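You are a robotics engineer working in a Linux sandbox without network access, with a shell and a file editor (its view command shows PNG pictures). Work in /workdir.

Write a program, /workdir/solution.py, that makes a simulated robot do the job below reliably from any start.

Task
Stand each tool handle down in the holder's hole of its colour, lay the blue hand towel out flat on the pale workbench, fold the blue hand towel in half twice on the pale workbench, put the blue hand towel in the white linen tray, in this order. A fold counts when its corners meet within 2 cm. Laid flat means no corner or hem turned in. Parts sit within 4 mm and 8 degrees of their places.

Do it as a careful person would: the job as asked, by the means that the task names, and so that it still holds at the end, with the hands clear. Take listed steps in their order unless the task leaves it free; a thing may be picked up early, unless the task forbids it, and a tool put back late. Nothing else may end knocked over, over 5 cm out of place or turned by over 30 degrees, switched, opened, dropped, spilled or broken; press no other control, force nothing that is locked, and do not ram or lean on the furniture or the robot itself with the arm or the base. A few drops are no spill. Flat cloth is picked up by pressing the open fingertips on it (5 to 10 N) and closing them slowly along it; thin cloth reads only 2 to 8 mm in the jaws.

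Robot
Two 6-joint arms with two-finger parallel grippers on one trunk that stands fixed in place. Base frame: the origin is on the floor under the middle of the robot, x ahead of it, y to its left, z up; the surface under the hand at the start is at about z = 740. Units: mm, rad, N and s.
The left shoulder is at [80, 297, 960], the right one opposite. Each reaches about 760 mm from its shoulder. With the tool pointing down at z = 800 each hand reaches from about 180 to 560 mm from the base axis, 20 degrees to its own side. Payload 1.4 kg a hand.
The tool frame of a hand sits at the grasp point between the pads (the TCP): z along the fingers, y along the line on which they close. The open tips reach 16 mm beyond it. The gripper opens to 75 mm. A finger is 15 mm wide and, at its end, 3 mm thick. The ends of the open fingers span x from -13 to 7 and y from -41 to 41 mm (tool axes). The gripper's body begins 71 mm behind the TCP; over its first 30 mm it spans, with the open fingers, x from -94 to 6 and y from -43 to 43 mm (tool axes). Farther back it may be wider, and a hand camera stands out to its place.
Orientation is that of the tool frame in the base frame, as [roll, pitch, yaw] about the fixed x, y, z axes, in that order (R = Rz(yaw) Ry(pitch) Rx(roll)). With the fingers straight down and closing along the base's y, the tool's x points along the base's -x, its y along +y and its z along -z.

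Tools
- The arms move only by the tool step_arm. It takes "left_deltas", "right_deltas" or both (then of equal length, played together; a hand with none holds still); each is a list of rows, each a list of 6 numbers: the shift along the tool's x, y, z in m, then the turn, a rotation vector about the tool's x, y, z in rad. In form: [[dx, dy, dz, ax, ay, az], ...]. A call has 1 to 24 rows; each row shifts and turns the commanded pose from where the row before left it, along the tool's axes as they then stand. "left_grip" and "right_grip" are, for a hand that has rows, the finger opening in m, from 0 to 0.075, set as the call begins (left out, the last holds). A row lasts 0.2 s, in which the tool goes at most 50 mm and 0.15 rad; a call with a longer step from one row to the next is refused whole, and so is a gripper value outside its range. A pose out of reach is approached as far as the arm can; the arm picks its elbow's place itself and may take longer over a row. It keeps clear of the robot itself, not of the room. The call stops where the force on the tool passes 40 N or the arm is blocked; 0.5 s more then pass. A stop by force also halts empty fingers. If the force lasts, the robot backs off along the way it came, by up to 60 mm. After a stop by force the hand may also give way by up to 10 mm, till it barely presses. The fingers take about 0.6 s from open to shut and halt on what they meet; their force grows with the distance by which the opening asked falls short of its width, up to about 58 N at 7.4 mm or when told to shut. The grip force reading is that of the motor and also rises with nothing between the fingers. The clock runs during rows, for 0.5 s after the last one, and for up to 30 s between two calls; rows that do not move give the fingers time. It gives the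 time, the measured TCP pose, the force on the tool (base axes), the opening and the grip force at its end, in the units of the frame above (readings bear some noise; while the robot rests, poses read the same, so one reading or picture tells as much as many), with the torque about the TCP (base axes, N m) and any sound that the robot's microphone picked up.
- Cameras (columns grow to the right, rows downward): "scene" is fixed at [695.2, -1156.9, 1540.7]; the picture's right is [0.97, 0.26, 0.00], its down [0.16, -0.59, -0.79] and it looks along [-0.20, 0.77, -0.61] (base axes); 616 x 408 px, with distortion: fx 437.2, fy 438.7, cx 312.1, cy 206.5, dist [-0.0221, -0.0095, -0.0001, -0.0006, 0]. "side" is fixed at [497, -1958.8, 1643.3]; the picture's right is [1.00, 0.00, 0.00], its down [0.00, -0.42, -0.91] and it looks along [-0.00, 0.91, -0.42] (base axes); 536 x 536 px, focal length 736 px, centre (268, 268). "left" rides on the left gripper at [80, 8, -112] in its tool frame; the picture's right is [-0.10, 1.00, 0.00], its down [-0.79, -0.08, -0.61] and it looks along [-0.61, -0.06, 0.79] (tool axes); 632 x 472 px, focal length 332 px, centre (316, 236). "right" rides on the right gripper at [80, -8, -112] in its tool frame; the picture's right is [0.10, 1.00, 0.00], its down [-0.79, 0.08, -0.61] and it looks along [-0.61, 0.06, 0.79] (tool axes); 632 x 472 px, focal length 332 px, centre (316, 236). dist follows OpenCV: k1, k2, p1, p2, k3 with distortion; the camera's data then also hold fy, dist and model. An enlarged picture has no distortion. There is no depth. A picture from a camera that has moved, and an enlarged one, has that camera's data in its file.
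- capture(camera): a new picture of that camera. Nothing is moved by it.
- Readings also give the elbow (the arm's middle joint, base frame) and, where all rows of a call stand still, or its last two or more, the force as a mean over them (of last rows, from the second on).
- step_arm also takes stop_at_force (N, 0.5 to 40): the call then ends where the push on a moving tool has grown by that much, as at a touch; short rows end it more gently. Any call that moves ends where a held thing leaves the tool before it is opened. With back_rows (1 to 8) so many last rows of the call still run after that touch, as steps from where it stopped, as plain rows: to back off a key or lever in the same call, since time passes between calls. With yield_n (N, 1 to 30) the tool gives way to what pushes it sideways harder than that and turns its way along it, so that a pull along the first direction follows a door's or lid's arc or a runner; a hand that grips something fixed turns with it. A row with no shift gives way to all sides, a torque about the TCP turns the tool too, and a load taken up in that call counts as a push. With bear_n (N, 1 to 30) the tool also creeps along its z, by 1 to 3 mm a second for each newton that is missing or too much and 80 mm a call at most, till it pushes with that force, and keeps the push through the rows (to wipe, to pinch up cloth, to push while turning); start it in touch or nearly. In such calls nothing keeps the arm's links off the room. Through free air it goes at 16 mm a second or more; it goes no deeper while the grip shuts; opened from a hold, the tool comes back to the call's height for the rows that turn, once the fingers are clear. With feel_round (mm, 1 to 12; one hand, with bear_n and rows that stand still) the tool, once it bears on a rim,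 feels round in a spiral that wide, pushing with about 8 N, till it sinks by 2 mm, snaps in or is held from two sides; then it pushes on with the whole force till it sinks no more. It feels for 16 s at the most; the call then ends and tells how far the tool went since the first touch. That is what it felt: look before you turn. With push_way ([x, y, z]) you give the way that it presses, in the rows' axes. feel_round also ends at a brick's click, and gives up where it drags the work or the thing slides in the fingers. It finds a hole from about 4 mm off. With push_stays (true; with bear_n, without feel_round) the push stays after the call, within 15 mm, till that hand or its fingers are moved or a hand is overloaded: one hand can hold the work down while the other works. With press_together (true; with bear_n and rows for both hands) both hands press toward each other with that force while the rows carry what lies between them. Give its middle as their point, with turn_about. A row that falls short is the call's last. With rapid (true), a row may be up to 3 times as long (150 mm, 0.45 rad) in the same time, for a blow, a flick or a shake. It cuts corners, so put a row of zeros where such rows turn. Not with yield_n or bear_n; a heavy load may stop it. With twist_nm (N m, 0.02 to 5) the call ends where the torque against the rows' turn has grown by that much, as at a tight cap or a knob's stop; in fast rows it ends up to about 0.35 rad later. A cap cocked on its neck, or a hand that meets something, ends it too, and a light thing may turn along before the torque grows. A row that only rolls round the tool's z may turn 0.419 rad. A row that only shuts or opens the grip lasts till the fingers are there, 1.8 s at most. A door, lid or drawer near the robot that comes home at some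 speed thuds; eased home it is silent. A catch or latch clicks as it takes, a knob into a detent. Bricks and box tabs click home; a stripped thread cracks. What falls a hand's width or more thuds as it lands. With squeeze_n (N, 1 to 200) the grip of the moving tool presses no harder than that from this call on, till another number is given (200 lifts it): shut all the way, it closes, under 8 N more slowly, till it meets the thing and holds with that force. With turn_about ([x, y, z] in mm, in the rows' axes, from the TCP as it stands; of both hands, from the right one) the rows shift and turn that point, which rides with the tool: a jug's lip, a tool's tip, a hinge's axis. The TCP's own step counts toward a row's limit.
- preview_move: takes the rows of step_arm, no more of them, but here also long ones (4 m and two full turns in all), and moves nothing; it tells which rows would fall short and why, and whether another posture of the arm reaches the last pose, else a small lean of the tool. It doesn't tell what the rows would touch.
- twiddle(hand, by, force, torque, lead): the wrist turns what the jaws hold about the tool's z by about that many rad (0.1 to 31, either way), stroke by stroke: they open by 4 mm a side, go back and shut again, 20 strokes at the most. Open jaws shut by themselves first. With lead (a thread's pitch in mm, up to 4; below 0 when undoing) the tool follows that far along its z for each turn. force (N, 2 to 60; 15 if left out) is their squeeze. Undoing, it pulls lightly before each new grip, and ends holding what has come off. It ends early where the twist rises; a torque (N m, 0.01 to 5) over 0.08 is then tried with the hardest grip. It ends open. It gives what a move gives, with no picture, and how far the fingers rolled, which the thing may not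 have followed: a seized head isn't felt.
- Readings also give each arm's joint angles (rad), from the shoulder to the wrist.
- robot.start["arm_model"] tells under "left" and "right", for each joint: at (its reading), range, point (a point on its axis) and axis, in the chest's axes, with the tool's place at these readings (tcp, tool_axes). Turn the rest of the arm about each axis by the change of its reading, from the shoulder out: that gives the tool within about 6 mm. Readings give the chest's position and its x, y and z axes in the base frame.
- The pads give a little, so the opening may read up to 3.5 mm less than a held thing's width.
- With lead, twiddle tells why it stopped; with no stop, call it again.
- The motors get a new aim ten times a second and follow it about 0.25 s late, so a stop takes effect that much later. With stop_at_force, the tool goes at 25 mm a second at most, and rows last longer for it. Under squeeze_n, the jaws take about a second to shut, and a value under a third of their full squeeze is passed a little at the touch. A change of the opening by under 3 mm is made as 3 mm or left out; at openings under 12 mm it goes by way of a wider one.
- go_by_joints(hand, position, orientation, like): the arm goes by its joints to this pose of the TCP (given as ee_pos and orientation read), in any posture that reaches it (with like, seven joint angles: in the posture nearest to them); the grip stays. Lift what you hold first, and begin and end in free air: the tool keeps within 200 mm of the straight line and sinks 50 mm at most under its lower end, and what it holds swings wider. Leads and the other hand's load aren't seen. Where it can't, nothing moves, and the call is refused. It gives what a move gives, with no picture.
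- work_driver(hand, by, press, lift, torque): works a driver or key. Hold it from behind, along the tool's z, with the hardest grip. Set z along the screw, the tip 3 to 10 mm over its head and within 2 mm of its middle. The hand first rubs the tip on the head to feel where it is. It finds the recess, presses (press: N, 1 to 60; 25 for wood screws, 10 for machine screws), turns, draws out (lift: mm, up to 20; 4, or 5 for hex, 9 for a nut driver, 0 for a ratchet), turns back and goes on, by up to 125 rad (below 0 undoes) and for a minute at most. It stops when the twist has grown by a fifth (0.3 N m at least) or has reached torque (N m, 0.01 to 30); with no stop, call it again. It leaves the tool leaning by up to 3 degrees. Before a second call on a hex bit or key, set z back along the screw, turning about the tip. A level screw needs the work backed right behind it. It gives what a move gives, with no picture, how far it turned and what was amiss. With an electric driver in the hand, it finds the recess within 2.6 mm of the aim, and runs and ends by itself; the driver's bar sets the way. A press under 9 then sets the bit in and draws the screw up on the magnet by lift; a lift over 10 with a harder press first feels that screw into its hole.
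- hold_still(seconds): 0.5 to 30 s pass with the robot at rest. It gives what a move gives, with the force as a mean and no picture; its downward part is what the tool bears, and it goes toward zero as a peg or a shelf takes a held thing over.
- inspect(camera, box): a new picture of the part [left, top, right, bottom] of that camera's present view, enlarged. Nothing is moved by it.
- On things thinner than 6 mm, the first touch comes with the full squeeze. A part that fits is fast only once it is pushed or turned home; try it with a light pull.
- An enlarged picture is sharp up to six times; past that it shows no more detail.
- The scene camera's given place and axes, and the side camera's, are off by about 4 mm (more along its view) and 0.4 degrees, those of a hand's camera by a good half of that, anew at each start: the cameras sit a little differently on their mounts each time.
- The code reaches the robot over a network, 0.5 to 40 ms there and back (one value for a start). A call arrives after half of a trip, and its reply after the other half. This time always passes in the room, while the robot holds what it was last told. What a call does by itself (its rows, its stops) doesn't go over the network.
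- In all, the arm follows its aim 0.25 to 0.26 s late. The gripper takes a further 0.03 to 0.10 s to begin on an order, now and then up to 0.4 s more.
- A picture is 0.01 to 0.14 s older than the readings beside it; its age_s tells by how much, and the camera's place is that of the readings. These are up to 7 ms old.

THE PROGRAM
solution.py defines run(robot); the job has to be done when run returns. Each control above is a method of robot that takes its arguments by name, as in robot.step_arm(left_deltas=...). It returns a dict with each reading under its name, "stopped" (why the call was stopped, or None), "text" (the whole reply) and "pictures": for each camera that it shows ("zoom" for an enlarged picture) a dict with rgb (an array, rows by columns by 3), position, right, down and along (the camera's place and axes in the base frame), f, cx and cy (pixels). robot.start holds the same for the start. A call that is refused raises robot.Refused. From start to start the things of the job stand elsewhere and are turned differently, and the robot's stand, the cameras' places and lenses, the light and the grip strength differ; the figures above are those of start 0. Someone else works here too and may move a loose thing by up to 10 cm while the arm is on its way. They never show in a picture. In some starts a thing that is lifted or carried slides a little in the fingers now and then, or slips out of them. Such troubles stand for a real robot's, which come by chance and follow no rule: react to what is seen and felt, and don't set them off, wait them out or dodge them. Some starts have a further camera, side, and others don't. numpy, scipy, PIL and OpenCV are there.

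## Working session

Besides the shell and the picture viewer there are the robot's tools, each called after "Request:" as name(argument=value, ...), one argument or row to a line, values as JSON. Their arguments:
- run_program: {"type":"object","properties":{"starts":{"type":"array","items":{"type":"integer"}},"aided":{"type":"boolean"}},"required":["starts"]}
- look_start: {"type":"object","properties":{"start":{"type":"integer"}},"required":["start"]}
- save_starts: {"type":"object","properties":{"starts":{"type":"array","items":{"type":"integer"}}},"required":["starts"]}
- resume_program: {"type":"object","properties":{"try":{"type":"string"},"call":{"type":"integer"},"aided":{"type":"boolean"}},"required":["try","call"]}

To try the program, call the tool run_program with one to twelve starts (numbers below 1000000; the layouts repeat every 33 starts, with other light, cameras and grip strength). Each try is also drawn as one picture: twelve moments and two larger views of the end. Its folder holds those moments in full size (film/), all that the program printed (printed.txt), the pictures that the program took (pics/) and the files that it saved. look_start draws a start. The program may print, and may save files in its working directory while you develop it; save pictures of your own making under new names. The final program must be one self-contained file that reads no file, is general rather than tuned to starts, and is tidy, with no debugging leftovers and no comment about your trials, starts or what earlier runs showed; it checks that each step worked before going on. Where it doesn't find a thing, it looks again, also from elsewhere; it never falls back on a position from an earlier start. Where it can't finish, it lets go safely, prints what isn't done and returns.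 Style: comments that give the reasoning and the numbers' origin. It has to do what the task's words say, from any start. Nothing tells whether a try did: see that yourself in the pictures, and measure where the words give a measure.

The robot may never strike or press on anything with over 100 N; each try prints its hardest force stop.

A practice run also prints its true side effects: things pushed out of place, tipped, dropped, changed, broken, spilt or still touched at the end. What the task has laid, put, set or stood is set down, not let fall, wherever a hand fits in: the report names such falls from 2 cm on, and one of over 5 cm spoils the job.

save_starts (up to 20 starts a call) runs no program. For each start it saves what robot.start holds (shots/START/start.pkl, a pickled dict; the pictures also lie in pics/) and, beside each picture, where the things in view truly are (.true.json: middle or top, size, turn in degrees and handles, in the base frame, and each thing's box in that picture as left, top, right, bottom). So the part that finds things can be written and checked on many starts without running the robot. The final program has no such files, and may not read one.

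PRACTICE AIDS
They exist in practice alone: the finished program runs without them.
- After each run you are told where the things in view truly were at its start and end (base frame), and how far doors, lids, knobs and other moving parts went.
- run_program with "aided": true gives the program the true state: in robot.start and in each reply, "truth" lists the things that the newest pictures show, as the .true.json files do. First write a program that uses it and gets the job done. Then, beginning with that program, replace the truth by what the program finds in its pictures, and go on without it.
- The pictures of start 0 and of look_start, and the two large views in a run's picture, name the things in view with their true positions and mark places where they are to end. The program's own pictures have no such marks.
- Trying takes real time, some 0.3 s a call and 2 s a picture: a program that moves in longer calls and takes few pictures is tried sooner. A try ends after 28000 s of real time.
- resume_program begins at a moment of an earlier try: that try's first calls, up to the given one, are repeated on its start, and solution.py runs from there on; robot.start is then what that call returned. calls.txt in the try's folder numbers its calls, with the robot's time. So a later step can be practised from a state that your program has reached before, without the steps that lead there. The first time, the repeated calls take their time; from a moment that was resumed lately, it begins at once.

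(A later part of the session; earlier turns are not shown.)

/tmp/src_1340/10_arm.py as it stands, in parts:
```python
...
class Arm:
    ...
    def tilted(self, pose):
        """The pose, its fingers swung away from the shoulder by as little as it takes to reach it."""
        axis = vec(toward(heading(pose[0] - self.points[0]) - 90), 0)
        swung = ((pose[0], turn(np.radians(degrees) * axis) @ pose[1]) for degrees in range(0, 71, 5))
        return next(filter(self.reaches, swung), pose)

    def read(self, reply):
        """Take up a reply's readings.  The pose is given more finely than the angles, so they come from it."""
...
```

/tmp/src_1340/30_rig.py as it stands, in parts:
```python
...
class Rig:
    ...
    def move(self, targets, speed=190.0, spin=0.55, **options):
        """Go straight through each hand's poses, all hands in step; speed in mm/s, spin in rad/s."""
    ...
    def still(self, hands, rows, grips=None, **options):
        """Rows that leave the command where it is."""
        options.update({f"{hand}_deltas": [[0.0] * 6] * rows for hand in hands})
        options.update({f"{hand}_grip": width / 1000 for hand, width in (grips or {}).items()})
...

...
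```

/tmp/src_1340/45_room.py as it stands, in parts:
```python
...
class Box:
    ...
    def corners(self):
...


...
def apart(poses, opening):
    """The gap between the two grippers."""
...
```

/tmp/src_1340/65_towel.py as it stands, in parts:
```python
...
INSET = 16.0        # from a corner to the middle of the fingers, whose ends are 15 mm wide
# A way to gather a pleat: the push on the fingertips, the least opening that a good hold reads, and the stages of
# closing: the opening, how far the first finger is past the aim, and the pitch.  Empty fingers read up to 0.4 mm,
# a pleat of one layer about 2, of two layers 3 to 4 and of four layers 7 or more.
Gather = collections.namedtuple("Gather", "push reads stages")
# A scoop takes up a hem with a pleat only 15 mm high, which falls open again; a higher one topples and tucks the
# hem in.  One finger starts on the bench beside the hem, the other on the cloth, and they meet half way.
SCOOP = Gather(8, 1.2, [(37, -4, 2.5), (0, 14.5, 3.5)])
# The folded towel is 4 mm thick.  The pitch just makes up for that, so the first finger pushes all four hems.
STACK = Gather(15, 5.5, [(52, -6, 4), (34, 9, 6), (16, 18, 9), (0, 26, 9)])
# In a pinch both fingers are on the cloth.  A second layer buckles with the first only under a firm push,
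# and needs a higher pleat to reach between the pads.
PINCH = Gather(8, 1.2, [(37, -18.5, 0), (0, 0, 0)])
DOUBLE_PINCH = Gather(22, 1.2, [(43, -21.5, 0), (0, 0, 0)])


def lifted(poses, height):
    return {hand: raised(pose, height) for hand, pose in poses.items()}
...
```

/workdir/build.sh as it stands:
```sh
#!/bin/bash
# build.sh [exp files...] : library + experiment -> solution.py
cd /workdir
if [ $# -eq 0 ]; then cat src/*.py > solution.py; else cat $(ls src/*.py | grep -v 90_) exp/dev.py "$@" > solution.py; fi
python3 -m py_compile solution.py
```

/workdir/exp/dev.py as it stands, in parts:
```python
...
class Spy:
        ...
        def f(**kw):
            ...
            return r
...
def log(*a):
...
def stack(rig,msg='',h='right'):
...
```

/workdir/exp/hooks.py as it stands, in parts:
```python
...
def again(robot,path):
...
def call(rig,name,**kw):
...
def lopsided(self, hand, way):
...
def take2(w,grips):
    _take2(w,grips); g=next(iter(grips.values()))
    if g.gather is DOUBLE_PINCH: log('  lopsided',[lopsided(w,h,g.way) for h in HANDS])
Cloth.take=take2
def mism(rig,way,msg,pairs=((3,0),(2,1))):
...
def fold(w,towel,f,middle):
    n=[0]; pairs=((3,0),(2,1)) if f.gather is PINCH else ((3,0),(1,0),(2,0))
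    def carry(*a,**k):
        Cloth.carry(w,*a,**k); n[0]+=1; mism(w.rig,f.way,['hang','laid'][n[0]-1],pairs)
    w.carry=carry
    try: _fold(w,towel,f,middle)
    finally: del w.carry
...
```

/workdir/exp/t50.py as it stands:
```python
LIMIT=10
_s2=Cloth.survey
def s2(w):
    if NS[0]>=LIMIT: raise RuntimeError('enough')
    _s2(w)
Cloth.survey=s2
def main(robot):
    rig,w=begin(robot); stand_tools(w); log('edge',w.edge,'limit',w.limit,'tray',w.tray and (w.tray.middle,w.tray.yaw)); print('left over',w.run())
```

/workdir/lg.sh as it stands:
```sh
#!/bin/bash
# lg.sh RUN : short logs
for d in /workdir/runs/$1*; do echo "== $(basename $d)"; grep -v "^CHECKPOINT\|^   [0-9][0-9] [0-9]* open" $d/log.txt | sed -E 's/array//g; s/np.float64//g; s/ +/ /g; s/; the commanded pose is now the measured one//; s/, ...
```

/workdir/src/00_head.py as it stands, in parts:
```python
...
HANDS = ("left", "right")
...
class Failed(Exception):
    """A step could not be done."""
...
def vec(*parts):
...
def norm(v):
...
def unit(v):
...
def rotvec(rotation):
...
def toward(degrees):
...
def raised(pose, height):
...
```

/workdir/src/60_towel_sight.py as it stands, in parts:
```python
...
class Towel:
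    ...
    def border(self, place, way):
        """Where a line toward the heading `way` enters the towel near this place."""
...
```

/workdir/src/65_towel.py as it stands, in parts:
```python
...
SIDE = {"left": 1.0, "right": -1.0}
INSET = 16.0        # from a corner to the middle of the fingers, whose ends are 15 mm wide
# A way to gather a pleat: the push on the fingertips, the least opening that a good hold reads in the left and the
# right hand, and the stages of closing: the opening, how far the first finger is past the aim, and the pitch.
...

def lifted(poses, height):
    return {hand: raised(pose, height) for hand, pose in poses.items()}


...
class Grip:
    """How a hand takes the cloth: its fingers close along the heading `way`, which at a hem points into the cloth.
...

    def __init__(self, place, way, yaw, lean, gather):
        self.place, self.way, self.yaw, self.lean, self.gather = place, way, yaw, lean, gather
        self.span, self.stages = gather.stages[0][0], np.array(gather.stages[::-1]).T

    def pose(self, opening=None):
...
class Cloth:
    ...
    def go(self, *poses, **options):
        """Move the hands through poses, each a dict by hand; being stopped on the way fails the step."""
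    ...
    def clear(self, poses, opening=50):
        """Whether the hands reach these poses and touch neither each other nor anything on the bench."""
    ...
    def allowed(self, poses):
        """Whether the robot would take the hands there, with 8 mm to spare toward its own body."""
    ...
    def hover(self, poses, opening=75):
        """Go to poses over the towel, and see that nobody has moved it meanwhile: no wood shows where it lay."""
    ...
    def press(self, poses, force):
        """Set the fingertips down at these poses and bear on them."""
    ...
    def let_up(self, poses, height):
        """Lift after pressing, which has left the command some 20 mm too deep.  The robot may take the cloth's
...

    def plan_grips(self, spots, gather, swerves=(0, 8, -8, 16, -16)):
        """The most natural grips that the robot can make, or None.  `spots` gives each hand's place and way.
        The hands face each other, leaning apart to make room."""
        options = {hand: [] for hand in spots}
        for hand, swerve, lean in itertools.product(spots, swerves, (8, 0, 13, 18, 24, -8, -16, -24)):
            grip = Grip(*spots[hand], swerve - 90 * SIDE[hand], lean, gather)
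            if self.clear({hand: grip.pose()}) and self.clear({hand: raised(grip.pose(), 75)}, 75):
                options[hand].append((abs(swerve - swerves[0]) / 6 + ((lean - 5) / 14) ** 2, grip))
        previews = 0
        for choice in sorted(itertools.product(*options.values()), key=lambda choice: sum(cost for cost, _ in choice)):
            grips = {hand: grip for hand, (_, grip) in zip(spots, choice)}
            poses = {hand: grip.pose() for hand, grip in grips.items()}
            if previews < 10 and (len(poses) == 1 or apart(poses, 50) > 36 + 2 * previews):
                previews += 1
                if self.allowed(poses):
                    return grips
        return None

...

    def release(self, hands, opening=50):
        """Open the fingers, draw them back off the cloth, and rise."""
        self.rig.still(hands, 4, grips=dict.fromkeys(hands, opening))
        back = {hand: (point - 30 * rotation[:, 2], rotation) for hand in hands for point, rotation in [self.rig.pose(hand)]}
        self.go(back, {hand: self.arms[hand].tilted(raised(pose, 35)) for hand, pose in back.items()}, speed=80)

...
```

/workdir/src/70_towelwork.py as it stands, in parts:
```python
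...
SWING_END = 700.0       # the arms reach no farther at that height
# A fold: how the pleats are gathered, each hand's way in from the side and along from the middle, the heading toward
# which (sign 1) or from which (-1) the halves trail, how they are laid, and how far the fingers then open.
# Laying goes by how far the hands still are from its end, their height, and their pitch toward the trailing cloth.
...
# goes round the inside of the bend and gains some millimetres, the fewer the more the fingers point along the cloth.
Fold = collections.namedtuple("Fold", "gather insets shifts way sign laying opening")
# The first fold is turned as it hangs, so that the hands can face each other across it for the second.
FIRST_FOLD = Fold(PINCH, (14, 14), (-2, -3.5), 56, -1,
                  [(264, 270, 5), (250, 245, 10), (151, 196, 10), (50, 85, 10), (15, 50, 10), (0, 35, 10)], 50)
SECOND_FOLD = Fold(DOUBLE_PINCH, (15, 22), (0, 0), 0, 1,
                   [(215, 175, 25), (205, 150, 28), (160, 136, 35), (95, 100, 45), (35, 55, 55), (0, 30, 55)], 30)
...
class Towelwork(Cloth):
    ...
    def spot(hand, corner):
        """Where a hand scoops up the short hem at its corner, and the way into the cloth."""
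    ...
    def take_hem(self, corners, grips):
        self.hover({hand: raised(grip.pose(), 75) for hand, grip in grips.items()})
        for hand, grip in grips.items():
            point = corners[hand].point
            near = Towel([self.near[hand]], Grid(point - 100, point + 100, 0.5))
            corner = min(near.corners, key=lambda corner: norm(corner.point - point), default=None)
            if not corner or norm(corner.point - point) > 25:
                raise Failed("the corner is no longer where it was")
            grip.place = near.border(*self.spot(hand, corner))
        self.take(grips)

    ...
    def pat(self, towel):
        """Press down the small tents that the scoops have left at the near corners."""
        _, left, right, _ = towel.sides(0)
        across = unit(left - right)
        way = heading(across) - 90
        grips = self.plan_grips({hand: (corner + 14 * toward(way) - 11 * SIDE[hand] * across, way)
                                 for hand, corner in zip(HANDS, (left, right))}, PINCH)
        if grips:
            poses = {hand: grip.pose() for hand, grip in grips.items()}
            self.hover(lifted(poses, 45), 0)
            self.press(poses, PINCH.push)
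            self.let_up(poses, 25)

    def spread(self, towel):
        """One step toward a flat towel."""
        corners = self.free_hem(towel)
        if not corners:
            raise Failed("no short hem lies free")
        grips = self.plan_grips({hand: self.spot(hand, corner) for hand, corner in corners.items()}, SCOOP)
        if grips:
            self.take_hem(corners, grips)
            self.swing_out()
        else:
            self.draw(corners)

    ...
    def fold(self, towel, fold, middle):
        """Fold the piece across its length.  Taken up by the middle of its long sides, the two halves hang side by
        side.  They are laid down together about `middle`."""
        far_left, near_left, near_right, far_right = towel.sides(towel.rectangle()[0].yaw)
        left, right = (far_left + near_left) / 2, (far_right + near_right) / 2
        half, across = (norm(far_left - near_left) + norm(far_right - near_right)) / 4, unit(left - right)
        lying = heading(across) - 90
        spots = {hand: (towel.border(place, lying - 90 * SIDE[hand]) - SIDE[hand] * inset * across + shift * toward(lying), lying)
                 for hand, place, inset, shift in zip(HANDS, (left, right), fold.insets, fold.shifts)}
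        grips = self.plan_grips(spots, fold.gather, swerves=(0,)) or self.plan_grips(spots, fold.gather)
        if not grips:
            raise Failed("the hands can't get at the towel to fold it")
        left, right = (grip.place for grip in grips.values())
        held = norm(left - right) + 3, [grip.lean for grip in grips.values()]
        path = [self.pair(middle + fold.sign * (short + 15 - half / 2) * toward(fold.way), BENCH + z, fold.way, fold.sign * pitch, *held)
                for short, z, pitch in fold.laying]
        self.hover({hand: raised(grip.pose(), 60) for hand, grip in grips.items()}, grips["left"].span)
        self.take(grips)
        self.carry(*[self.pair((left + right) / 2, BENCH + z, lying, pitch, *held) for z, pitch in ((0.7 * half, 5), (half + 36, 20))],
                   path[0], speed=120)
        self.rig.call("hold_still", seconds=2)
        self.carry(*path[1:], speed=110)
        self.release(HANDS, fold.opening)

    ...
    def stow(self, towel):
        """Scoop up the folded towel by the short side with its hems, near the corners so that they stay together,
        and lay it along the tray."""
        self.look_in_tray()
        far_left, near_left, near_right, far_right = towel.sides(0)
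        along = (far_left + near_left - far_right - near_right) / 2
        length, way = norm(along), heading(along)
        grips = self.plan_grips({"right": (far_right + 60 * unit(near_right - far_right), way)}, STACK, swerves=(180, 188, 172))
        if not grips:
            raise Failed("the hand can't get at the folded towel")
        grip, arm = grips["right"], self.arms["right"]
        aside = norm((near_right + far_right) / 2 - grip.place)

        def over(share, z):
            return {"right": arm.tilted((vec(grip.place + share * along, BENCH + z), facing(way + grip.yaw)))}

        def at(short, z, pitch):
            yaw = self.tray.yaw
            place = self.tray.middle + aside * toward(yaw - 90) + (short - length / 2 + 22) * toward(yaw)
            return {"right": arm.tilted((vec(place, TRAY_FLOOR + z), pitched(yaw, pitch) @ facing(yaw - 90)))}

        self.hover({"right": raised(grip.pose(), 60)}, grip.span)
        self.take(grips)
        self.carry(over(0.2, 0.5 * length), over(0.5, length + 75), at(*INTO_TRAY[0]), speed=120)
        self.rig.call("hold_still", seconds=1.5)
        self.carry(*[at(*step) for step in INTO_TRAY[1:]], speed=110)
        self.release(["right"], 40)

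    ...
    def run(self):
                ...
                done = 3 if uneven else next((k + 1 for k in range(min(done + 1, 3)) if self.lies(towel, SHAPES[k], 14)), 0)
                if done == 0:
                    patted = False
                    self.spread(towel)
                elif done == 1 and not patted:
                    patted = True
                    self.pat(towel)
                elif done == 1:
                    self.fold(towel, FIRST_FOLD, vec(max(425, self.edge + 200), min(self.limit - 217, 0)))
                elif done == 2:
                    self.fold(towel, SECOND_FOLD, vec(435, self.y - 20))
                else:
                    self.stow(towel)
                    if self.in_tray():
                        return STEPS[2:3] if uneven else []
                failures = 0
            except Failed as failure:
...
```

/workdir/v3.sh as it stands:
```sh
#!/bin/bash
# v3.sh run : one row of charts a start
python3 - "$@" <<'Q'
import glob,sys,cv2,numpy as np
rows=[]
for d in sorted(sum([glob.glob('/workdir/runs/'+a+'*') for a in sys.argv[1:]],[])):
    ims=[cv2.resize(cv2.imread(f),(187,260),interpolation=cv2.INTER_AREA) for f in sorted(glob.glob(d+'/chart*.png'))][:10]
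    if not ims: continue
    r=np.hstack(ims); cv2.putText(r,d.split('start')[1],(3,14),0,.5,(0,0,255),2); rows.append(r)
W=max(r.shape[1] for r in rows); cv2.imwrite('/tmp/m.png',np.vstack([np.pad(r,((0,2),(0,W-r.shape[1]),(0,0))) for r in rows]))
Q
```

View /tmp/m.png

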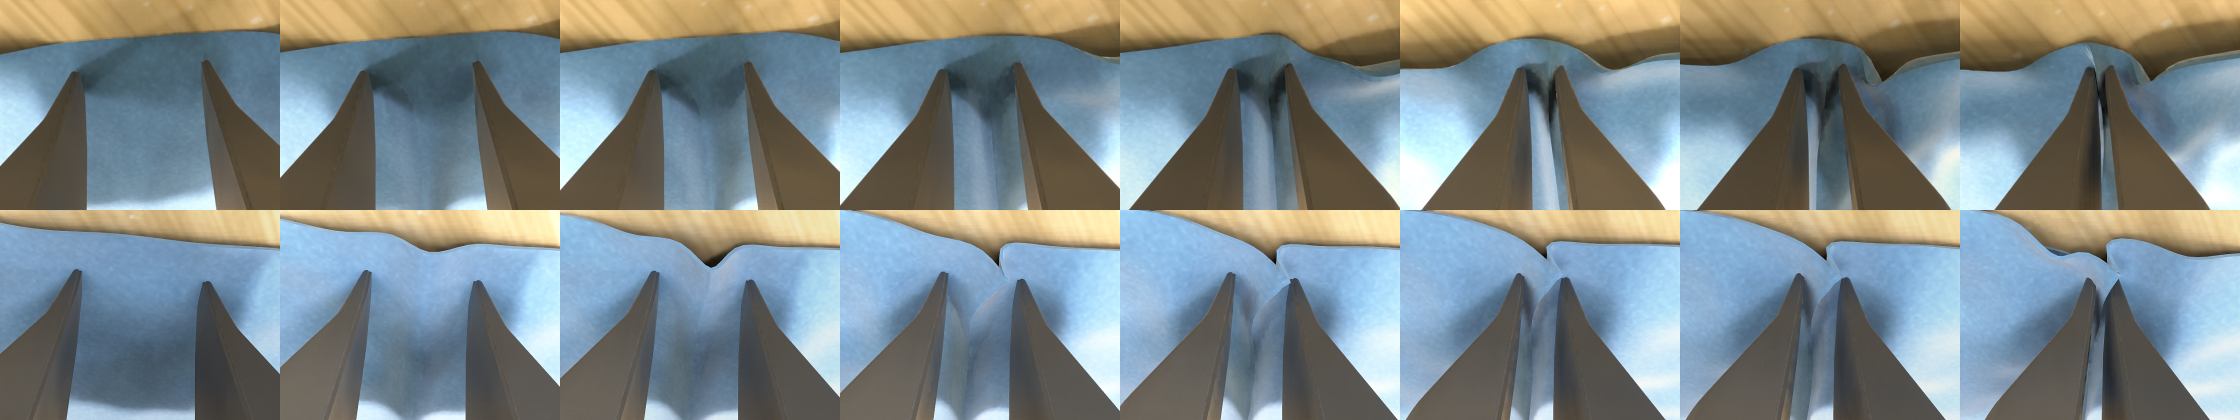

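```bash
cd /workdir; python3 - <<'Q'
p='src/65_towel.py'; s=open(p).read()
old=s[s.index('# A way to gather a pleat'):s.index('def lifted')]
new='''# A way to gather a pleat: the push on the fingertips, the least opening that a good hold reads, and the stages of
# closing: the opening, how far the first finger is past the aim, and the pitch.  Empty fingers read up to 0.4 mm,
# a pleat of one layer about 2, of two layers 3 to 4 and of four layers 7 or more.
Gather = collections.namedtuple("Gather", "push reads stages")
# A scoop takes up a hem with a pleat only 15 mm high, which falls open again; a higher one topples and tucks the
# hem in.  One finger starts on the bench beside the hem, the other on the cloth, and they meet half way.
SCOOP = Gather(8, 1.1, [(37, -4, 2.5), (0, 14.5, 3.5)])
# The folded towel is 4 mm thick.  The pitch just makes up for that, so the first finger pushes all four hems.
STACK = Gather(15, 5.5, [(52, -6, 4), (34, 9, 6), (16, 18, 9), (0, 26, 9)])
# In a pinch both fingers are on the cloth.  A second layer buckles with the first only under a firm push,
# and needs a higher pleat to reach between the pads.
PINCH = Gather(8, 1.1, [(37, -18.5, 0), (0, 0, 0)])
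DOUBLE_PINCH = Gather(22, 2.7, [(43, -21.5, 0), (0, 0, 0)])


'''
s=s.replace(old,new)
old=s[s.index('    def plan_grips'):s.index('    def release(')]
new='''    def plan_grips(self, spots, swerves=(0, 8, -8, 16, -16)):
        """The most natural grips that the robot can make, or None.  `spots` gives each hand's place, way and gather.
        The hands face each other, leaning apart to make room."""
        options = {hand: [] for hand in spots}
        for hand, swerve, lean in itertools.product(spots, swerves, (8, 4, 0, 13, 18, 24, -4, -8, -16, -24)):
            grip = Grip(*spots[hand], swerve - 90 * SIDE[hand], lean)
            if self.clear({hand: grip.pose()}) and self.clear({hand: raised(grip.pose(), 40)}, 75):
                options[hand].append((abs(swerve - swerves[0]) / 6 + ((lean - 5) / 14) ** 2, grip))
        previews = 0
        for choice in sorted(itertools.product(*options.values()), key=lambda choice: sum(cost for cost, _ in choice)):
            grips = {hand: grip for hand, (_, grip) in zip(spots, choice)}
            poses = {hand: grip.pose() for hand, grip in grips.items()}
            if previews < 10 and (len(poses) == 1 or apart(poses, 50) > 36 + 2 * previews):
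                previews += 1
                if self.allowed(poses):
                    return grips
        return None

    def above(self, grips, height):
        return {hand: self.arms[hand].tilted(raised(grip.pose(), height)) for hand, grip in grips.items()}

    def work_fingers(self, grips, openings):
        """Press the fingertips on the cloth and take them through these openings."""
        stages = [{hand: grip.pose(opening) for hand, grip in grips.items()} for opening in openings]
        push = next(iter(grips.values())).gather.push
        self.press(stages[0], push)
        for (before, after), opening in zip(itertools.pairwise(stages), openings[1:]):
            options = {f"{hand}_grip": opening / 1000 for hand in grips}
            for hand, (point, rotation) in before.items():
                # The fingers drag the hand about as they close; most of that is taken back at each stage.
                shift = after[hand][0] - point + 0.6 * vec((point - self.rig.pose(hand)[0])[:2], 0)
                options[f"{hand}_deltas"] = [list(vec(rotation.T @ shift / 1000, rotvec(rotation.T @ after[hand][1])) / 3)] * 3
            if self.rig.call("step_arm", bear_n=push, **options)["stopped"]:
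                self.rig.still(grips, 8, bear_n=push)       # the robot took the cloth's buckling for a slip, and let up
        self.let_up(stages[-1], 20)

    def take(self, grips):
        """Gather the pleats, all in the same way, with the hands over their places, and lift them a little.
        The fingers close by 6 mm at a time: in longer jerks a lower layer is left behind."""
        span = next(iter(grips.values())).span
        for _ in range(3):
            self.go(self.above(grips, 40), grips=dict.fromkeys(grips, span))
            self.work_fingers(grips, [*range(span, 12, -6), 0])
            grips = {hand: grip for hand, grip in grips.items() if self.arms[hand].opening < grip.gather.reads}
            if not grips:
                return
            if set(grips) <= set(self.holding()):       # only some of the layers: smooth them out again
                self.work_fingers(grips, [0, span / 2, span])
            for grip in grips.values():     # a little farther in, the fingers meet other threads
                grip.place = grip.place + 4 * toward(grip.way + grip.yaw)
        raise Failed("the fingers keep missing the cloth, or a layer of it")

    def holding(self):
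        return [hand for hand in HANDS if SCOOP.reads < self.arms[hand].opening < 16]

    def carry(self, *poses, **options):
        """Move with the cloth in the fingers.  A stop with the cloth still held is no reason to give up: with an
        arm stretched out, its friction alone can read as a push."""
        for _ in range(3):
            trouble = self.rig.move({hand: [pose[hand] for pose in poses] for hand in poses[0]}, **options)
            if set(poses[0]) - set(self.holding()):
                raise Failed("the towel has slipped out of the fingers")
            if not trouble:
                return
            poses = poses[np.argmin([norm(pose["right"][0] - self.rig.pose("right")[0]) for pose in poses]):]
        raise Failed(trouble)

'''
s=s.replace(old,new)
s=s.replace("def __init__(self, place, way, yaw, lean, gather):\n        self.place, self.way, self.yaw, self.lean, self.gather = place, way, yaw, lean, gather",
 "def __init__(self, place, way, gather, yaw, lean):\n        self.place, self.way, self.gather, self.yaw, self.lean = place, way, gather, yaw, lean")
open(p,'w').write(s)

p='src/70_towelwork.py'; s=open(p).read()
s=s.replace("self.hover({hand: raised(grip.pose(), 75) for hand, grip in grips.items()})","self.hover(self.above(grips, 75))")
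s=s.replace('''(corner + 14 * toward(way) - 11 * SIDE[hand] * across, way)
                                 for hand, corner in zip(HANDS, (left, right))}, PINCH)''','''(corner + 14 * toward(way) - 11 * SIDE[hand] * across, way, PINCH)
                                 for hand, corner in zip(HANDS, (left, right))})''')
s=s.replace("self.hover(lifted(poses, 45), 0)","self.hover(self.above(grips, 45), 0)")
s=s.replace("{hand: self.spot(hand, corner) for hand, corner in corners.items()}, SCOOP)","{hand: (*self.spot(hand, corner), SCOOP) for hand, corner in corners.items()})")
s=s.replace('''        spots = {hand: (towel.border(place, lying - 90 * SIDE[hand]) - SIDE[hand] * inset * across + shift * toward(lying), lying)
                 for hand, place, inset, shift in zip(HANDS, (left, right), fold.insets, fold.shifts)}
        grips = self.plan_grips(spots, fold.gather, swerves=(0,)) or self.plan_grips(spots, fold.gather)
''','''        spots = {hand: (towel.border(place, lying - 90 * SIDE[hand]) - SIDE[hand] * inset * across + shift * toward(lying), lying, gather)
                 for hand, place, (gather, inset, shift) in zip(HANDS, (left, right), fold.holds)}
        grips = self.plan_grips(spots, swerves=(0,)) or self.plan_grips(spots)
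''')
s=s.replace('''        self.hover({hand: raised(grip.pose(), 60) for hand, grip in grips.items()}, grips["left"].span)
        self.take(grips)
''','''        self.hover(self.above(grips, 60), grips["right"].span)
        for _, alike in itertools.groupby(reversed(grips.items()), key=lambda item: item[1].gather):
            self.take(dict(alike))
''')
s=s.replace('''60 * unit(near_right - far_right), way)}, STACK, swerves''','''60 * unit(near_right - far_right), way, STACK)}, swerves''')
s=s.replace('''self.hover({"right": raised(grip.pose(), 60)}, grip.span)''','''self.hover(self.above(grips, 60), grip.span)''')
s=s.replace('''# A fold: how the pleats are gathered, each hand's way in from the side and along from the middle, the heading toward
# which (sign 1) or from which (-1) the halves trail, how they are laid, and how far the fingers then open.''','''# A fold: each hand's gather with its way in from the side and along from the middle, the heading toward which
# (sign 1) or from which (-1) the halves trail, how they are laid, and how far the fingers then open.''')
s=s.replace('"gather insets shifts way sign laying opening"','"holds way sign laying opening"')
s=s.replace("FIRST_FOLD = Fold(PINCH, (14, 14), (-2, -3.5), 56, -1,","FIRST_FOLD = Fold([(PINCH, 14, -2), (PINCH, 14, -3.5)], 56, -1,")
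s=s.replace("SECOND_FOLD = Fold(DOUBLE_PINCH, (15, 22), (0, 0), 0, 1,","# For the second, the right hand has two loose hems.  At the left hand the first fold joins the layers.\nSECOND_FOLD = Fold([(PINCH, 19, 0), (DOUBLE_PINCH, 22, 0)], 0, 1,")
s=s.replace("vec(max(425, self.edge + 200), min(self.limit - 217, 0))","vec(max(414, self.edge + 198), min(self.limit - 202, 0))")
open(p,'w').write(s)

p='exp/hooks.py'; s=open(p).read()
s=s.replace("if g.gather is DOUBLE_PINCH: log('  lopsided',[lopsided(w,h,g.way) for h in HANDS])","if len(grips)==1 and g.gather is not STACK: log('  lopsided',[lopsided(w,h,g.way) for h in grips])")
s=s.replace("if f.gather is PINCH else","if f is FIRST_FOLD else")
s=s.replace("for h in HANDS])\n_fold","for h in HANDS],'elbow',[round(float(rig.arms[h].q[2]),2) for h in HANDS],'F',[round(norm(rig.arms[h].force)) for h in HANDS])\n_fold")
open(p,'w').write(s)
Q
cat > exp/t81.py <<'Q'
def main(robot):
    rig,w=again(robot,'122_start444/cp_05')
    w.fold(w.towel,SECOND_FOLD,vec(435,w.y-20)); stack(rig,'end')
Q
./build.sh exp/snap.py exp/hooks.py exp/t81.py
```

```text
(no output)
```

Request:
resume_program(
  try="122_start444",
  call=156,
  aided=true,
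)

```text
start 444: the program ran to its end; ended at 279 s after 49 calls; force stops 0; side effects: none; picture: runs/124_start444/film.png
truly, at the start (base frame, mm): clay tool holder middle [562.0, 240.0, 771.0], turned -90.0 degrees; red round brush middle [302.0, 245.0, 767.0], turned 135.0 degrees; blue flat brush middle [347.0, 246.0, 767.0], turned 135.0 degrees; green loop tool middle [392.0, 243.0, 767.0], turned 134.0 degrees; yellow ball tool middle [437.0, 245.0, 767.0], turned 139.0 degrees; black paddle tool middle [482.0, 244.0, 767.0], turned 137.0 degrees; blue hand towel middle [421.0, -158.0, 757.0], its own corners [[488.0, -135.0, 741.0], [516.0, -221.0, 789.0], [389.0, -272.0, 741.0], [226.0, -81.0, 734.0]], 35% lying open; pale workbench top [582.0, -150.0, 740.0], turned -90.0 degrees; kit tray top [478.0, -478.0, 744.0], turned -101.0 degrees; tool rest middle [392.0, 274.0, 757.0], turned -90.0 degrees; tool board middle [437.0, 240.0, 744.0], turned -90.0 degrees
truly, at the end (base frame, mm): clay tool holder middle [562.0, 240.0, 771.0], turned -90.0 degrees; red round brush middle [302.0, 245.0, 767.0], turned 135.0 degrees; blue flat brush middle [347.0, 246.0, 767.0], turned 135.0 degrees; green loop tool middle [392.0, 243.0, 767.0], turned 134.0 degrees; yellow ball tool middle [437.0, 245.0, 767.0], turned 139.0 degrees; black paddle tool middle [482.0, 244.0, 767.0], turned 137.0 degrees; blue hand towel middle [453.0, -79.0, 745.0], its own corners [[523.0, -194.0, 742.0], [526.0, -183.0, 744.0], [525.0, -192.0, 743.0], [519.0, -197.0, 741.0]], 26% lying open; pale workbench top [582.0, -150.0, 740.0], turned -90.0 degrees; kit tray top [478.0, -478.0, 744.0], turned -101.0 degrees; tool board middle [437.0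, 240.0, 744.0], turned -90.0 degrees; tool rest middle [392.0, 274.0, 757.0], turned -90.0 degrees; white linen tray middle [478.0, -478.0, 755.0], turned -101.0 degrees
```

```bash
cd /workdir; d=$(ls -d runs/* | tail -1); cat $d/log.txt | sed 's/array//g' | cut -c1-200; cp $d/sheet.png /tmp/m.png
```

```text
  take [(([ 386., -172.]), -31, 90.0, 13)]
   ! 172 ['stopped in row 3 (right hand): the held thing left the tool; the commanded pose is now the measured one']
    fingers 36.4@22 31.2@24 24.9@24 17.7@24 12.9@2 13.0@16 2.9@24 2.9@-2
  held [2.9]
   176 taken [[267, -124, 741], [495, -252, 741], [490, -263, 741], [271, -139, 741]] open 0.48 top 763.0 pairs 16 12 spread 263
  lopsided [-1]
  take [(([487.,  -4.]), -31, -90.0, 13)]
    fingers 37.0@4 31.4@8 24.6@8 19.1@9 12.9@10 1.6@9 1.6@1
  held [1.6]
   194 taken [[270, -123, 741], [501, -246, 741], [500, -252, 741], [274, -131, 741]] open 0.45 top 772.0 pairs 9 6 spread 264
  lopsided [7]
    198 hang [-1 -4  2] [15 10 -1] [13  4  2] pitch [22, 23] elbow [0.59, 1.14] F [8, 6]
    202 laid [-4 -3 -1] [ 3 11  2] [2 2 1] pitch [51, 52] elbow [2.33, 2.8] F [3, 3]
   205 end [[523, -194, 742], [526, -183, 744], [525, -192, 743], [519, -197, 741]] spread 16 top 760.0
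```

```bash
cd /workdir; ./build.sh exp/snap.py exp/hooks.py exp/t50.py
```

```text
(no output)
```

Request:
run_program(
  starts=[470,462,467,479],
  aided=true,
)

```text
start 470: the program ran to its end; ended at 340 s after 243 calls; force stops 0; side effects: none; picture: runs/125_start470/film.png
truly, at the start (base frame, mm): clay tool holder middle [512.0, 240.0, 771.0], turned -90.0 degrees; red round brush middle [252.0, 245.0, 767.0], turned 135.0 degrees; blue flat brush middle [297.0, 246.0, 767.0], turned 135.0 degrees; green loop tool middle [342.0, 243.0, 767.0], turned 134.0 degrees; yellow ball tool middle [387.0, 245.0, 767.0], turned 139.0 degrees; black paddle tool middle [432.0, 244.0, 767.0], turned 137.0 degrees; blue hand towel middle [371.0, -158.0, 757.0], its own corners [[438.0, -135.0, 741.0], [466.0, -221.0, 789.0], [339.0, -273.0, 741.0], [176.0, -81.0, 734.0]], 35% lying open; pale workbench top [532.0, -150.0, 740.0], turned -90.0 degrees; kit tray top [407.0, -575.0, 744.0], turned -104.0 degrees; tool rest middle [342.0, 274.0, 757.0], turned -90.0 degrees; tool board middle [387.0, 240.0, 744.0], turned -90.0 degrees
truly, at the end (base frame, mm): clay tool holder middle [512.0, 240.0, 771.0], turned -90.0 degrees; red round brush middle [252.0, 245.0, 767.0], turned 135.0 degrees; blue flat brush middle [297.0, 246.0, 767.0], turned 135.0 degrees; green loop tool middle [342.0, 243.0, 767.0], turned 134.0 degrees; yellow ball tool middle [387.0, 245.0, 767.0], turned 139.0 degrees; black paddle tool middle [432.0, 244.0, 767.0], turned 137.0 degrees; blue hand towel middle [404.0, -568.0, 755.0], its own corners [[273.0, -597.0, 745.0], [277.0, -594.0, 753.0], [265.0, -595.0, 745.0], [398.0, -584.0, 745.0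]], 24% lying open; pale workbench top [532.0, -150.0, 740.0], turned -90.0 degrees; kit tray top [407.0, -575.0, 744.0], turned -104.0 degrees; tool rest middle [342.0, 274.0, 757.0], turned -90.0 degrees; tool board middle [387.0, 240.0, 744.0], turned -90.0 degrees; white linen tray middle [407.0, -575.0, 755.0], turned -104.0 degrees; teal t-shirt middle [718.0, -564.0, 772.0], its own corners (two of the hem, then the upper outer ends) [[659.0, -544.0, 741.0], [727.0, -578.0, 741.0], [760.0, -668.0, 747.0], [676.0, -626.0, 753.0]], the middle of its top edge [763.0, -676.0, 744.0], 19% lying open

start 462: the program ran to its end; ended at 370 s after 273 calls; force stops 0; side effects: none; picture: runs/125_start462/film.png
truly, at the start (base frame, mm): clay tool holder middle [562.0, 240.0, 771.0], turned -90.0 degrees; red round brush middle [302.0, 245.0, 767.0], turned 135.0 degrees; blue flat brush middle [347.0, 246.0, 767.0], turned 135.0 degrees; green loop tool middle [392.0, 243.0, 767.0], turned 134.0 degrees; yellow ball tool middle [437.0, 245.0, 767.0], turned 139.0 degrees; black paddle tool middle [482.0, 244.0, 767.0], turned 137.0 degrees; blue hand towel middle [421.0, -159.0, 757.0], its own corners [[488.0, -135.0, 741.0], [516.0, -221.0, 789.0], [389.0, -273.0, 741.0], [226.0, -81.0, 734.0]], 35% lying open; pale workbench top [582.0, -150.0, 740.0], turned -90.0 degrees; kit tray top [469.0, -439.0, 744.0], turned -109.0 degrees; tool rest middle [392.0, 274.0, 757.0], turned -90.0 degrees; tool board middle [437.0, 240.0, 744.0], turned -90.0 degrees
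truly, at the end (base frame, mm): clay tool holder middle [562.0, 240.0, 771.0], turned -90.0 degrees; red round brush middle [302.0, 245.0, 767.0], turned 135.0 degrees; blue flat brush middle [347.0, 246.0, 767.0], turned 135.0 degrees; green loop tool middle [392.0, 243.0, 767.0], turned 134.0 degrees; yellow ball tool middle [437.0, 245.0, 767.0], turned 139.0 degrees; black paddle tool middle [482.0, 244.0, 767.0], turned 137.0 degrees; blue hand towel middle [451.0, -415.0, 751.0], its own corners [[335.0, -446.0, 747.0], [330.0, -446.0, 745.0], [330.0, -441.0, 745.0], [341.0, -432.0, 745.0]], 26% lying open; pale workbench top [582.0, -150.0, 740.0], turned -90.0 degrees; kit tray top [469.0, -439.0, 744.0], turned -109.0 degrees; tool rest middle [392.0, 274.0, 757.0], turned -90.0 degrees; tool board middle [437.0, 240.0, 744.0], turned -90.0 degrees; white linen tray middle [469.0, -439.0, 755.0], turned -109.0 degrees; teal t-shirt middle [770.0, -561.0, 772.0], its own corners (two of the hem, then the upper outer ends) [[717.0, -528.0, 741.0], [775.0, -577.0, 741.0], [787.0, -672.0, 747.0], [715.0, -611.0, 753.0]], the middle of its top edge [788.0, -681.0, 744.0], 18% lying open

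start 467: the program ran to its end; ended at 331 s after 236 calls; force stops 0; side effects: none; picture: runs/125_start467/film.png
truly, at the start (base frame, mm): clay tool holder middle [512.0, 290.0, 771.0], turned -90.0 degrees; red round brush middle [252.0, 295.0, 767.0], turned 135.0 degrees; blue flat brush middle [297.0, 296.0, 767.0], turned 135.0 degrees; green loop tool middle [342.0, 293.0, 767.0], turned 134.0 degrees; yellow ball tool middle [387.0, 295.0, 767.0], turned 139.0 degrees; black paddle tool middle [432.0, 294.0, 767.0], turned 137.0 degrees; blue hand towel middle [371.0, -108.0, 757.0], its own corners [[438.0, -85.0, 741.0], [466.0, -171.0, 789.0], [339.0, -223.0, 741.0], [176.0, -31.0, 734.0]], 35% lying open; pale workbench top [532.0, -100.0, 740.0], turned -90.0 degrees; kit tray top [422.0, -388.0, 744.0], turned -82.0 degrees; tool rest middle [342.0, 324.0, 757.0], turned -90.0 degrees; tool board middle [387.0, 290.0, 744.0], turned -90.0 degrees
truly, at the end (base frame, mm): clay tool holder middle [512.0, 290.0, 771.0], turned -90.0 degrees; red round brush middle [252.0, 295.0, 767.0], turned 135.0 degrees; blue flat brush middle [297.0, 296.0, 767.0], turned 135.0 degrees; green loop tool middle [342.0, 293.0, 767.0], turned 134.0 degrees; yellow ball tool middle [387.0, 295.0, 767.0], turned 139.0 degrees; black paddle tool middle [432.0, 294.0, 767.0], turned 137.0 degrees; blue hand towel middle [417.0, -383.0, 755.0], its own corners [[304.0, -461.0, 745.0], [303.0, -461.0, 747.0], [294.0, -461.0, 745.0], [398.0, -399.0, 745.0]], 24% lying open; pale workbench top [532.0, -100.0, 740.0], turned -90.0 degrees; kit tray top [422.0, -388.0, 744.0], turned -82.0 degrees; tool rest middle [342.0, 324.0, 757.0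], turned -90.0 degrees; tool board middle [387.0, 290.0, 744.0], turned -90.0 degrees; white linen tray middle [422.0, -388.0, 755.0], turned -82.0 degrees; teal t-shirt middle [727.0, -519.0, 770.0], its own corners (two of the hem, then the upper outer ends) [[694.0, -447.0, 741.0], [690.0, -535.0, 747.0], [652.0, -563.0, 741.0], [765.0, -421.0, 741.0]], the middle of its top edge [769.0, -604.0, 742.0], 17% lying open

start 479: the program ran to its end; ended at 441 s after 357 calls; force stops 0; side effects: none; picture: runs/125_start479/film.png
truly, at the start (base frame, mm): clay tool holder middle [512.0, 290.0, 771.0], turned -90.0 degrees; red round brush middle [252.0, 295.0, 767.0], turned 135.0 degrees; blue flat brush middle [297.0, 296.0, 767.0], turned 135.0 degrees; green loop tool middle [342.0, 293.0, 767.0], turned 134.0 degrees; yellow ball tool middle [387.0, 295.0, 767.0], turned 139.0 degrees; black paddle tool middle [432.0, 294.0, 767.0], turned 137.0 degrees; blue hand towel middle [371.0, -108.0, 757.0], its own corners [[438.0, -85.0, 741.0], [466.0, -171.0, 789.0], [339.0, -223.0, 741.0], [176.0, -31.0, 734.0]], 35% lying open; pale workbench top [532.0, -100.0, 740.0], turned -90.0 degrees; kit tray top [396.0, -436.0, 744.0], turned -109.0 degrees; tool rest middle [342.0, 324.0, 757.0], turned -90.0 degrees; tool board middle [387.0, 290.0, 744.0], turned -90.0 degrees
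truly, at the end (base frame, mm): clay tool holder middle [512.0, 290.0, 771.0], turned -90.0 degrees; red round brush middle [252.0, 295.0, 767.0], turned 135.0 degrees; blue flat brush middle [297.0, 296.0, 767.0], turned 135.0 degrees; green loop tool middle [342.0, 293.0, 767.0], turned 134.0 degrees; yellow ball tool middle [387.0, 295.0, 767.0], turned 139.0 degrees; black paddle tool middle [432.0, 294.0, 767.0], turned 137.0 degrees; blue hand towel middle [375.0, -4.0, 748.0], its own corners [[243.0, 119.0, 741.0], [327.0, -123.0, 741.0], [322.0, -129.0, 743.0], [238.0, 108.0, 741.0]], 38% lying open; pale workbench top [532.0, -100.0, 740.0], turned -90.0 degrees; kit tray top [396.0, -436.0, 744.0], turned -109.0 degrees; tool rest middle [342.0, 324.0, 757.0], turned -90.0 degrees; tool board middle [387.0, 290.0, 744.0], turned -90.0 degrees; white linen tray middle [396.0, -436.0, 755.0], turned -109.0 degrees
```

```bash
cd /workdir; ./lg.sh 125 150 | grep -v "fingers [0-9]\|calibrated\| taken \|tray \["; ./v3.sh 125
```

```text
== 125_start462
edge 219.0 limit 129.8657049949275 tray (([ 454.4, -447.3]), -19.230667114257812)
 34 [[488, -135], [516, -221, 789], [389, -273], [226, -81, 734]] open 0.35 top 802.0 pairs 268 145 spread 327
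 56 [[488, -135], [516, -221, 789], [290, -213], [397, 51]] open 0.34 top 796.0 pairs 207 231 spread 301
 take [(([377., 30.]), -21, -90.0, 4), (([ 278., -202.]), -11, 90.0, 4)]
 held [2.2, 2.1]
 97 [[720, 80], [716, -212], [253, -211], [255, 87]] open 0.98 top 756.0 pairs 465 463 spread 550
 117 [[720, 80], [716, -212], [243, -209], [245, 86]] open 1.0 top 749.0 pairs 475 473 spread 558
 take [(([ 465., -199.]), -1, 90.0, 4), (([469., 61.]), -1, -90.0, 4)]
 held [2.1, 2.8]
 142 hang [-3 11 3] [-16 -6 5] pitch [-12, 3] elbow [0.74, 1.33] F [8, 2]
 146 laid [-11 -1 0] [-8 -6 0] pitch [-11, 11] elbow [1.74, 0.81] F [1, 6]
 158 [[257, -88], [508, -239], [509, -249], [252, -98]] open 0.51 top 756.0 pairs 11 10 spread 299
 take [(([ 379., -162.]), -30, 90.0, 18)]
 held [4.3]
 lopsided [8]
 take [(([476., 5.]), -30, -90.0, 8)]
 held [2.0]
 lopsided [2]
 197 hang [-1 5 5] [ 4 7 -2] [7 4 8] pitch [28, 22] elbow [0.59, 1.19] F [9, 6]
 201 laid [-6 14 0] [5 6 1] [-4 -2 5] pitch [54, 50] elbow [2.2, 2.86] F [2, 2]
 213 [[525, -219], [529, -213], [521, -221], [519, -205]] open 0.27 top 773.0 pairs 15 12 spread 17
 take [(([ 457., -220.]), 87, 270.0, 4)]
 ! 232 ['stopped in row 3 (right hand): the held thing left the tool']
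 ! 257 ['stopped in row 2 (right hand): the held thing left the tool']
 held [5.7]
PRINT left over []
== 125_start467
edge 187.5 limit 182.5996917121671 tray (([ 426. , -392.8]), 7.853313446044922)
 34 [[438, -85], [466, -171, 789], [339, -223], [176, -31, 734]] open 0.35 top 802.0 pairs 268 145 spread 327
 53 [[438, -88], [465, -168, 789], [265, -148], [336, 122]] open 0.35 top 792.0 pairs 233 207 spread 321
 take [(([337., 104.]), -26, -90.0, 4), (([ 268., -134.]), 2, 90.0, 4)]
 held [2.8, 2.2]
 92 [[693, 130], [691, -161], [226, -159], [229, 138]] open 0.98 top 753.0 pairs 464 465 spread 550
 111 [[693, 130], [691, -161], [216, -159], [219, 138]] open 0.99 top 746.0 pairs 474 475 spread 559
 take [(([ 457., -147.]), -1, 90.0, 4), (([461., 113.]), -1, -90.0, 4)]
 held [2.0, 2.0]
 136 hang [-3 16 4] [-17 -7 3] pitch [-9, 4] elbow [0.98, 1.35] F [2, 2]
 140 laid [-10 2 0] [-11 -3 0] pitch [-11, 13] elbow [1.87, 0.48] F [1, 4]
 152 [[235, -42], [493, -181], [489, -192], [228, -49]] open 0.51 top 756.0 pairs 10 12 spread 298
 take [(([ 376., -103.]), -29, 90.0, 18)]
 held [5.0]
 lopsided [-5]
 take [(([470., 65.]), -29, -90.0, 8)]
 held [2.2]
 lopsided [140]
 186 hang [ 1 -4 -2] [3 1 1] [ 4 -4 4] pitch [24, 23] elbow [0.66, 1.12] F [6, 6]
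 190 laid [-3 -4 -1] [2 2 2] [ 0 -5 0] pitch [53, 49] elbow [2.4, 2.76] F [2, 3]
 202 [[506, -157], [508, -155], [507, -162], [503, -161]] open 0.26 top 760.0 pairs 5 7 spread 8
 take [(([ 457., -164.]), 88, 270.0, 4)]
 ! 218 ['stopped in row 3 (right hand): the held thing left the tool']
 held [12.4]
PRINT left over []
== 125_start470
edge 181.5 limit 141.85285814369473 tray None
 34 [[438, -135], [466, -221, 789], [339, -273], [176, -81, 734]] open 0.35 top 802.0 pairs 268 145 spread 327
 56 [[438, -136], [465, -220, 789], [227, -198], [343, 73]] open 0.38 top 797.0 pairs 230 244 spread 321
 take [(([332., 64.]), -34, -90.0, 4), (([ 229., -178.]), -13, 90.0, 4)]
 held [2.4, 2.8]
 93 [[706, 78], [698, -212], [232, -208], [236, 88]] open 0.99 top 752.0 pairs 470 466 spread 554
 113 [[706, 78], [698, -212], [225, -208], [230, 88]] open 0.99 top 746.0 pairs 476 473 spread 560
 take [(([ 458., -189.]), -1, 90.0, 4), (([462., 73.]), -1, -90.0, 4)]
 held [2.0, 2.0]
 138 hang [-2 6 5] [-22 -7 2] pitch [-11, 4] elbow [0.89, 1.38] F [4, 4]
 142 laid [-9 0 0] [-9 -6 0] pitch [-11, 8] elbow [1.75, 0.64] F [1, 8]
 154 [[233, -83], [480, -240], [481, -251], [229, -91]] open 0.51 top 756.0 pairs 9 11 spread 300
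 take [(([ 366., -148.]), -32, 90.0, 13)]
 ! 166 ['stopped in row 3 (right hand): the held thing left the tool']
 held [3.2]
 lopsided [4]
 take [(([469., 17.]), -32, -90.0, 13)]
 held [4.0]
 lopsided [8]
 191 hang [-1 -2 1] [24 -5 9] [32 -7 8] pitch [27, 23] elbow [0.84, 1.24] F [7, 7]
 195 laid [-5 -4 0] [1 4 2] [ 2 -3 0] pitch [53, 52] elbow [2.3, 2.81] F [2, 3]
 207 [[515, -204], [516, -200], [516, -207], [509, -208]] open 0.26 top 760.0 pairs 7 7 spread 11
 take [(([ 460., -200.]), 89, 270.0, 4)]
 ! 225 ['stopped in row 2 (right hand): the held thing left the tool']
 held [11.6]
PRINT left over []
== 125_start479
edge 178.5 limit 185.00509753490041 tray (([ 393.9, -440.3]), -18.434951782226562)
 34 [[438, -85], [466, -171, 789], [339, -223], [176, -31, 734]] open 0.35 top 802.0 pairs 268 145 spread 327
 57 [[438, -86], [466, -170, 789], [271, -163], [334, 120]] open 0.34 top 795.0 pairs 231 201 spread 322
 take [(([321., 107.]), -32, -90.0, 4), (([ 266., -147.]), 1, 90.0, 4)]
 held [2.3, 2.1]
 98 [[706, 129], [701, -161], [234, -159], [239, 137]] open 1.0 top 753.0 pairs 467 467 spread 553
 preview 99 right (row 24: the arm would meet the robot's body; short by 13.0 mm and 0.0 rad; no clear posture reaches the last pose from here; it doe
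 preview 100 right (row 24: the arm would meet the robot's body; short by 13.0 mm and 0.0 rad; no clear posture reaches the last pose from here; it do
 preview 101 right (row 24: the arm would meet the robot's body; short by 13.0 mm and 0.0 rad; no clear posture reaches the last pose from here; it do
 preview 102 right (row 24: the arm would meet the robot's body; short by 13.0 mm and 0.0 rad; no clear posture reaches the last pose from here; it do
 preview 103 right (row 24: the arm would meet the robot's body; short by 16.0 mm and 0.0 rad; no clear posture reaches the last pose from here; it do
 preview 104 right (row 24: the arm would meet the robot's body; short by 13.0 mm and 0.0 rad; no clear posture reaches the last pose from here; it do
 preview 105 right (row 24: the arm would meet the robot's body; short by 14.0 mm and 0.017 rad; no clear posture reaches the last pose from here; it 
 preview 106 right (row 24: the arm would meet the robot's body; short by 13.0 mm and 0.0 rad; no clear posture reaches the last pose from here; it do
 preview 107 right (row 24: the arm would meet the robot's body; short by 16.0 mm and 0.0 rad; no clear posture reaches the last pose from here; it do
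 preview 108 right (row 24: the arm would meet the robot's body; short by 12.0 mm and 0.0 rad; no clear posture reaches the last pose from here; it do
 118 [[706, 129], [701, -161], [234, -159], [239, 137]] open 1.0 top 753.0 pairs 467 467 spread 553
 take [(([ 461., -147.]), -1, 90.0, 4), (([467., 117.]), -1, -90.0, -4)]
 held [2.9, 2.1]
 142 hang [-3 4 5] [-8 -8 5] pitch [-14, 1] elbow [1.05, 1.31] F [5, 2]
 146 laid [-12 -4 -1] [-6 -6 0] pitch [-11, 13] elbow [1.57, 0.8] F [3, 9]
 158 [[237, -38], [489, -190], [491, -198], [234, -50]] open 0.51 top 756.0 pairs 12 8 spread 300
 take [(([ 369., -106.]), -31, 90.0, 18)]
 held [3.2]
 lopsided [6]
 take [(([469., 62.]), -31, -90.0, 4)]
 ! 189 ['stopped in row 2 (left hand): the held thing left the tool']
 held [0.0]
PRINT the towel: the fingers keep missing the cloth, or a layer of it
 234 [[225, -65], [436, -218], [435, -226], [226, -78]] open 0.47 top 770.0 pairs 13 8 spread 265
 take [(([237., -88.]), 60, -98.0, -4), (([ 417., -218.]), 53, 74.0, 8)]
 ! 240 ['right hand out of reach, approached as far as the arm can: row 1 (row 1: the arm would meet the other arm; short by 14.0 mm and 0.017 rad)']
 held [37.0, 37.0]
PRINT the towel: out of reach
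 255 [[225, -65], [436, -218], [435, -226], [226, -78]] open 0.47 top 770.0 pairs 13 8 spread 265
 take [(([236., -87.]), 68, -106.0, -4), (([ 417., -218.]), 51, 74.0, 8)]
 ! 261 ['right hand out of reach, approached as far as the arm can: row 2 (row 2: the arm would meet the other arm; short by 8.0 mm and 0.0 rad)']
 ! 262 ['left hand out of reach, approached as far as the arm can: row 1 (row 1: the arm would meet the other arm; short by 12.0 mm and 0.0 rad)', 'ri
 held [37.0, 37.0]
PRINT the towel: out of reach
 278 [[225, -65], [436, -218], [435, -226], [226, -78]] open 0.47 top 770.0 pairs 13 8 spread 265
 preview 279 left (row 24: the arm would meet the other arm; short by 3.0 mm and 0.0 rad; another posture of the arm reaches the last pose) / right ha
 298 [[310, 143], [369, -144], [362, -148], [304, 136]] open 0.45 top 765.0 pairs 9 8 spread 296
 take [(([304., 118.]), 6, -90.0, 4), (([ 352., -131.]), 17, 90.0, 4)]
 held [2.7, 2.5]
 336 [[244, 138], [240, -156], [231, -157], [241, 138]] open 0.51 top 756.0 pairs 3 9 spread 295
 preview 337 right (row 23: the arm would meet the robot's body; short by 12.0 mm and 0.0 rad; no clear posture reaches the last pose from here; it do
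 preview 338 right (row 23: the arm would meet the robot's body; short by 12.0 mm and 0.0 rad; no clear posture reaches the last pose from here; it do
 preview 339 right (row 23: the arm would meet the robot's body; short by 9.0 mm and 0.0 rad; no clear posture reaches the last pose from here; it doe
 preview 340 right (row 23: the arm would meet the robot's body; short by 9.0 mm and 0.0 rad; no clear posture reaches the last pose from here; it doe
 preview 341 right (row 23: the arm would meet the robot's body; short by 14.0 mm and 0.0 rad; no clear posture reaches the last pose from here; it do
 preview 342 right (row 23: the arm would meet the robot's body; short by 11.0 mm and 0.0 rad; no clear posture reaches the last pose from here; it do
 preview 343 right (row 23: the arm would meet the robot's body; short by 14.0 mm and 0.0 rad; no clear posture reaches the last pose from here; it do
 preview 344 right (row 23: the arm would meet the robot's body; short by 11.0 mm and 0.0 rad; no clear posture reaches the last pose from here; it do
 preview 345 right (row 23: the arm would meet the robot's body; short by 14.0 mm and 0.0 rad; no clear posture reaches the last pose from here; it do
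 preview 346 right (row 23: the arm would meet the robot's body; short by 8.0 mm and 0.0 rad; no clear posture reaches the last pose from here; it doe
PRINT EXC RuntimeError('enough') [('main', 1946), ('run', 1663), ('s2', 1942)]
```

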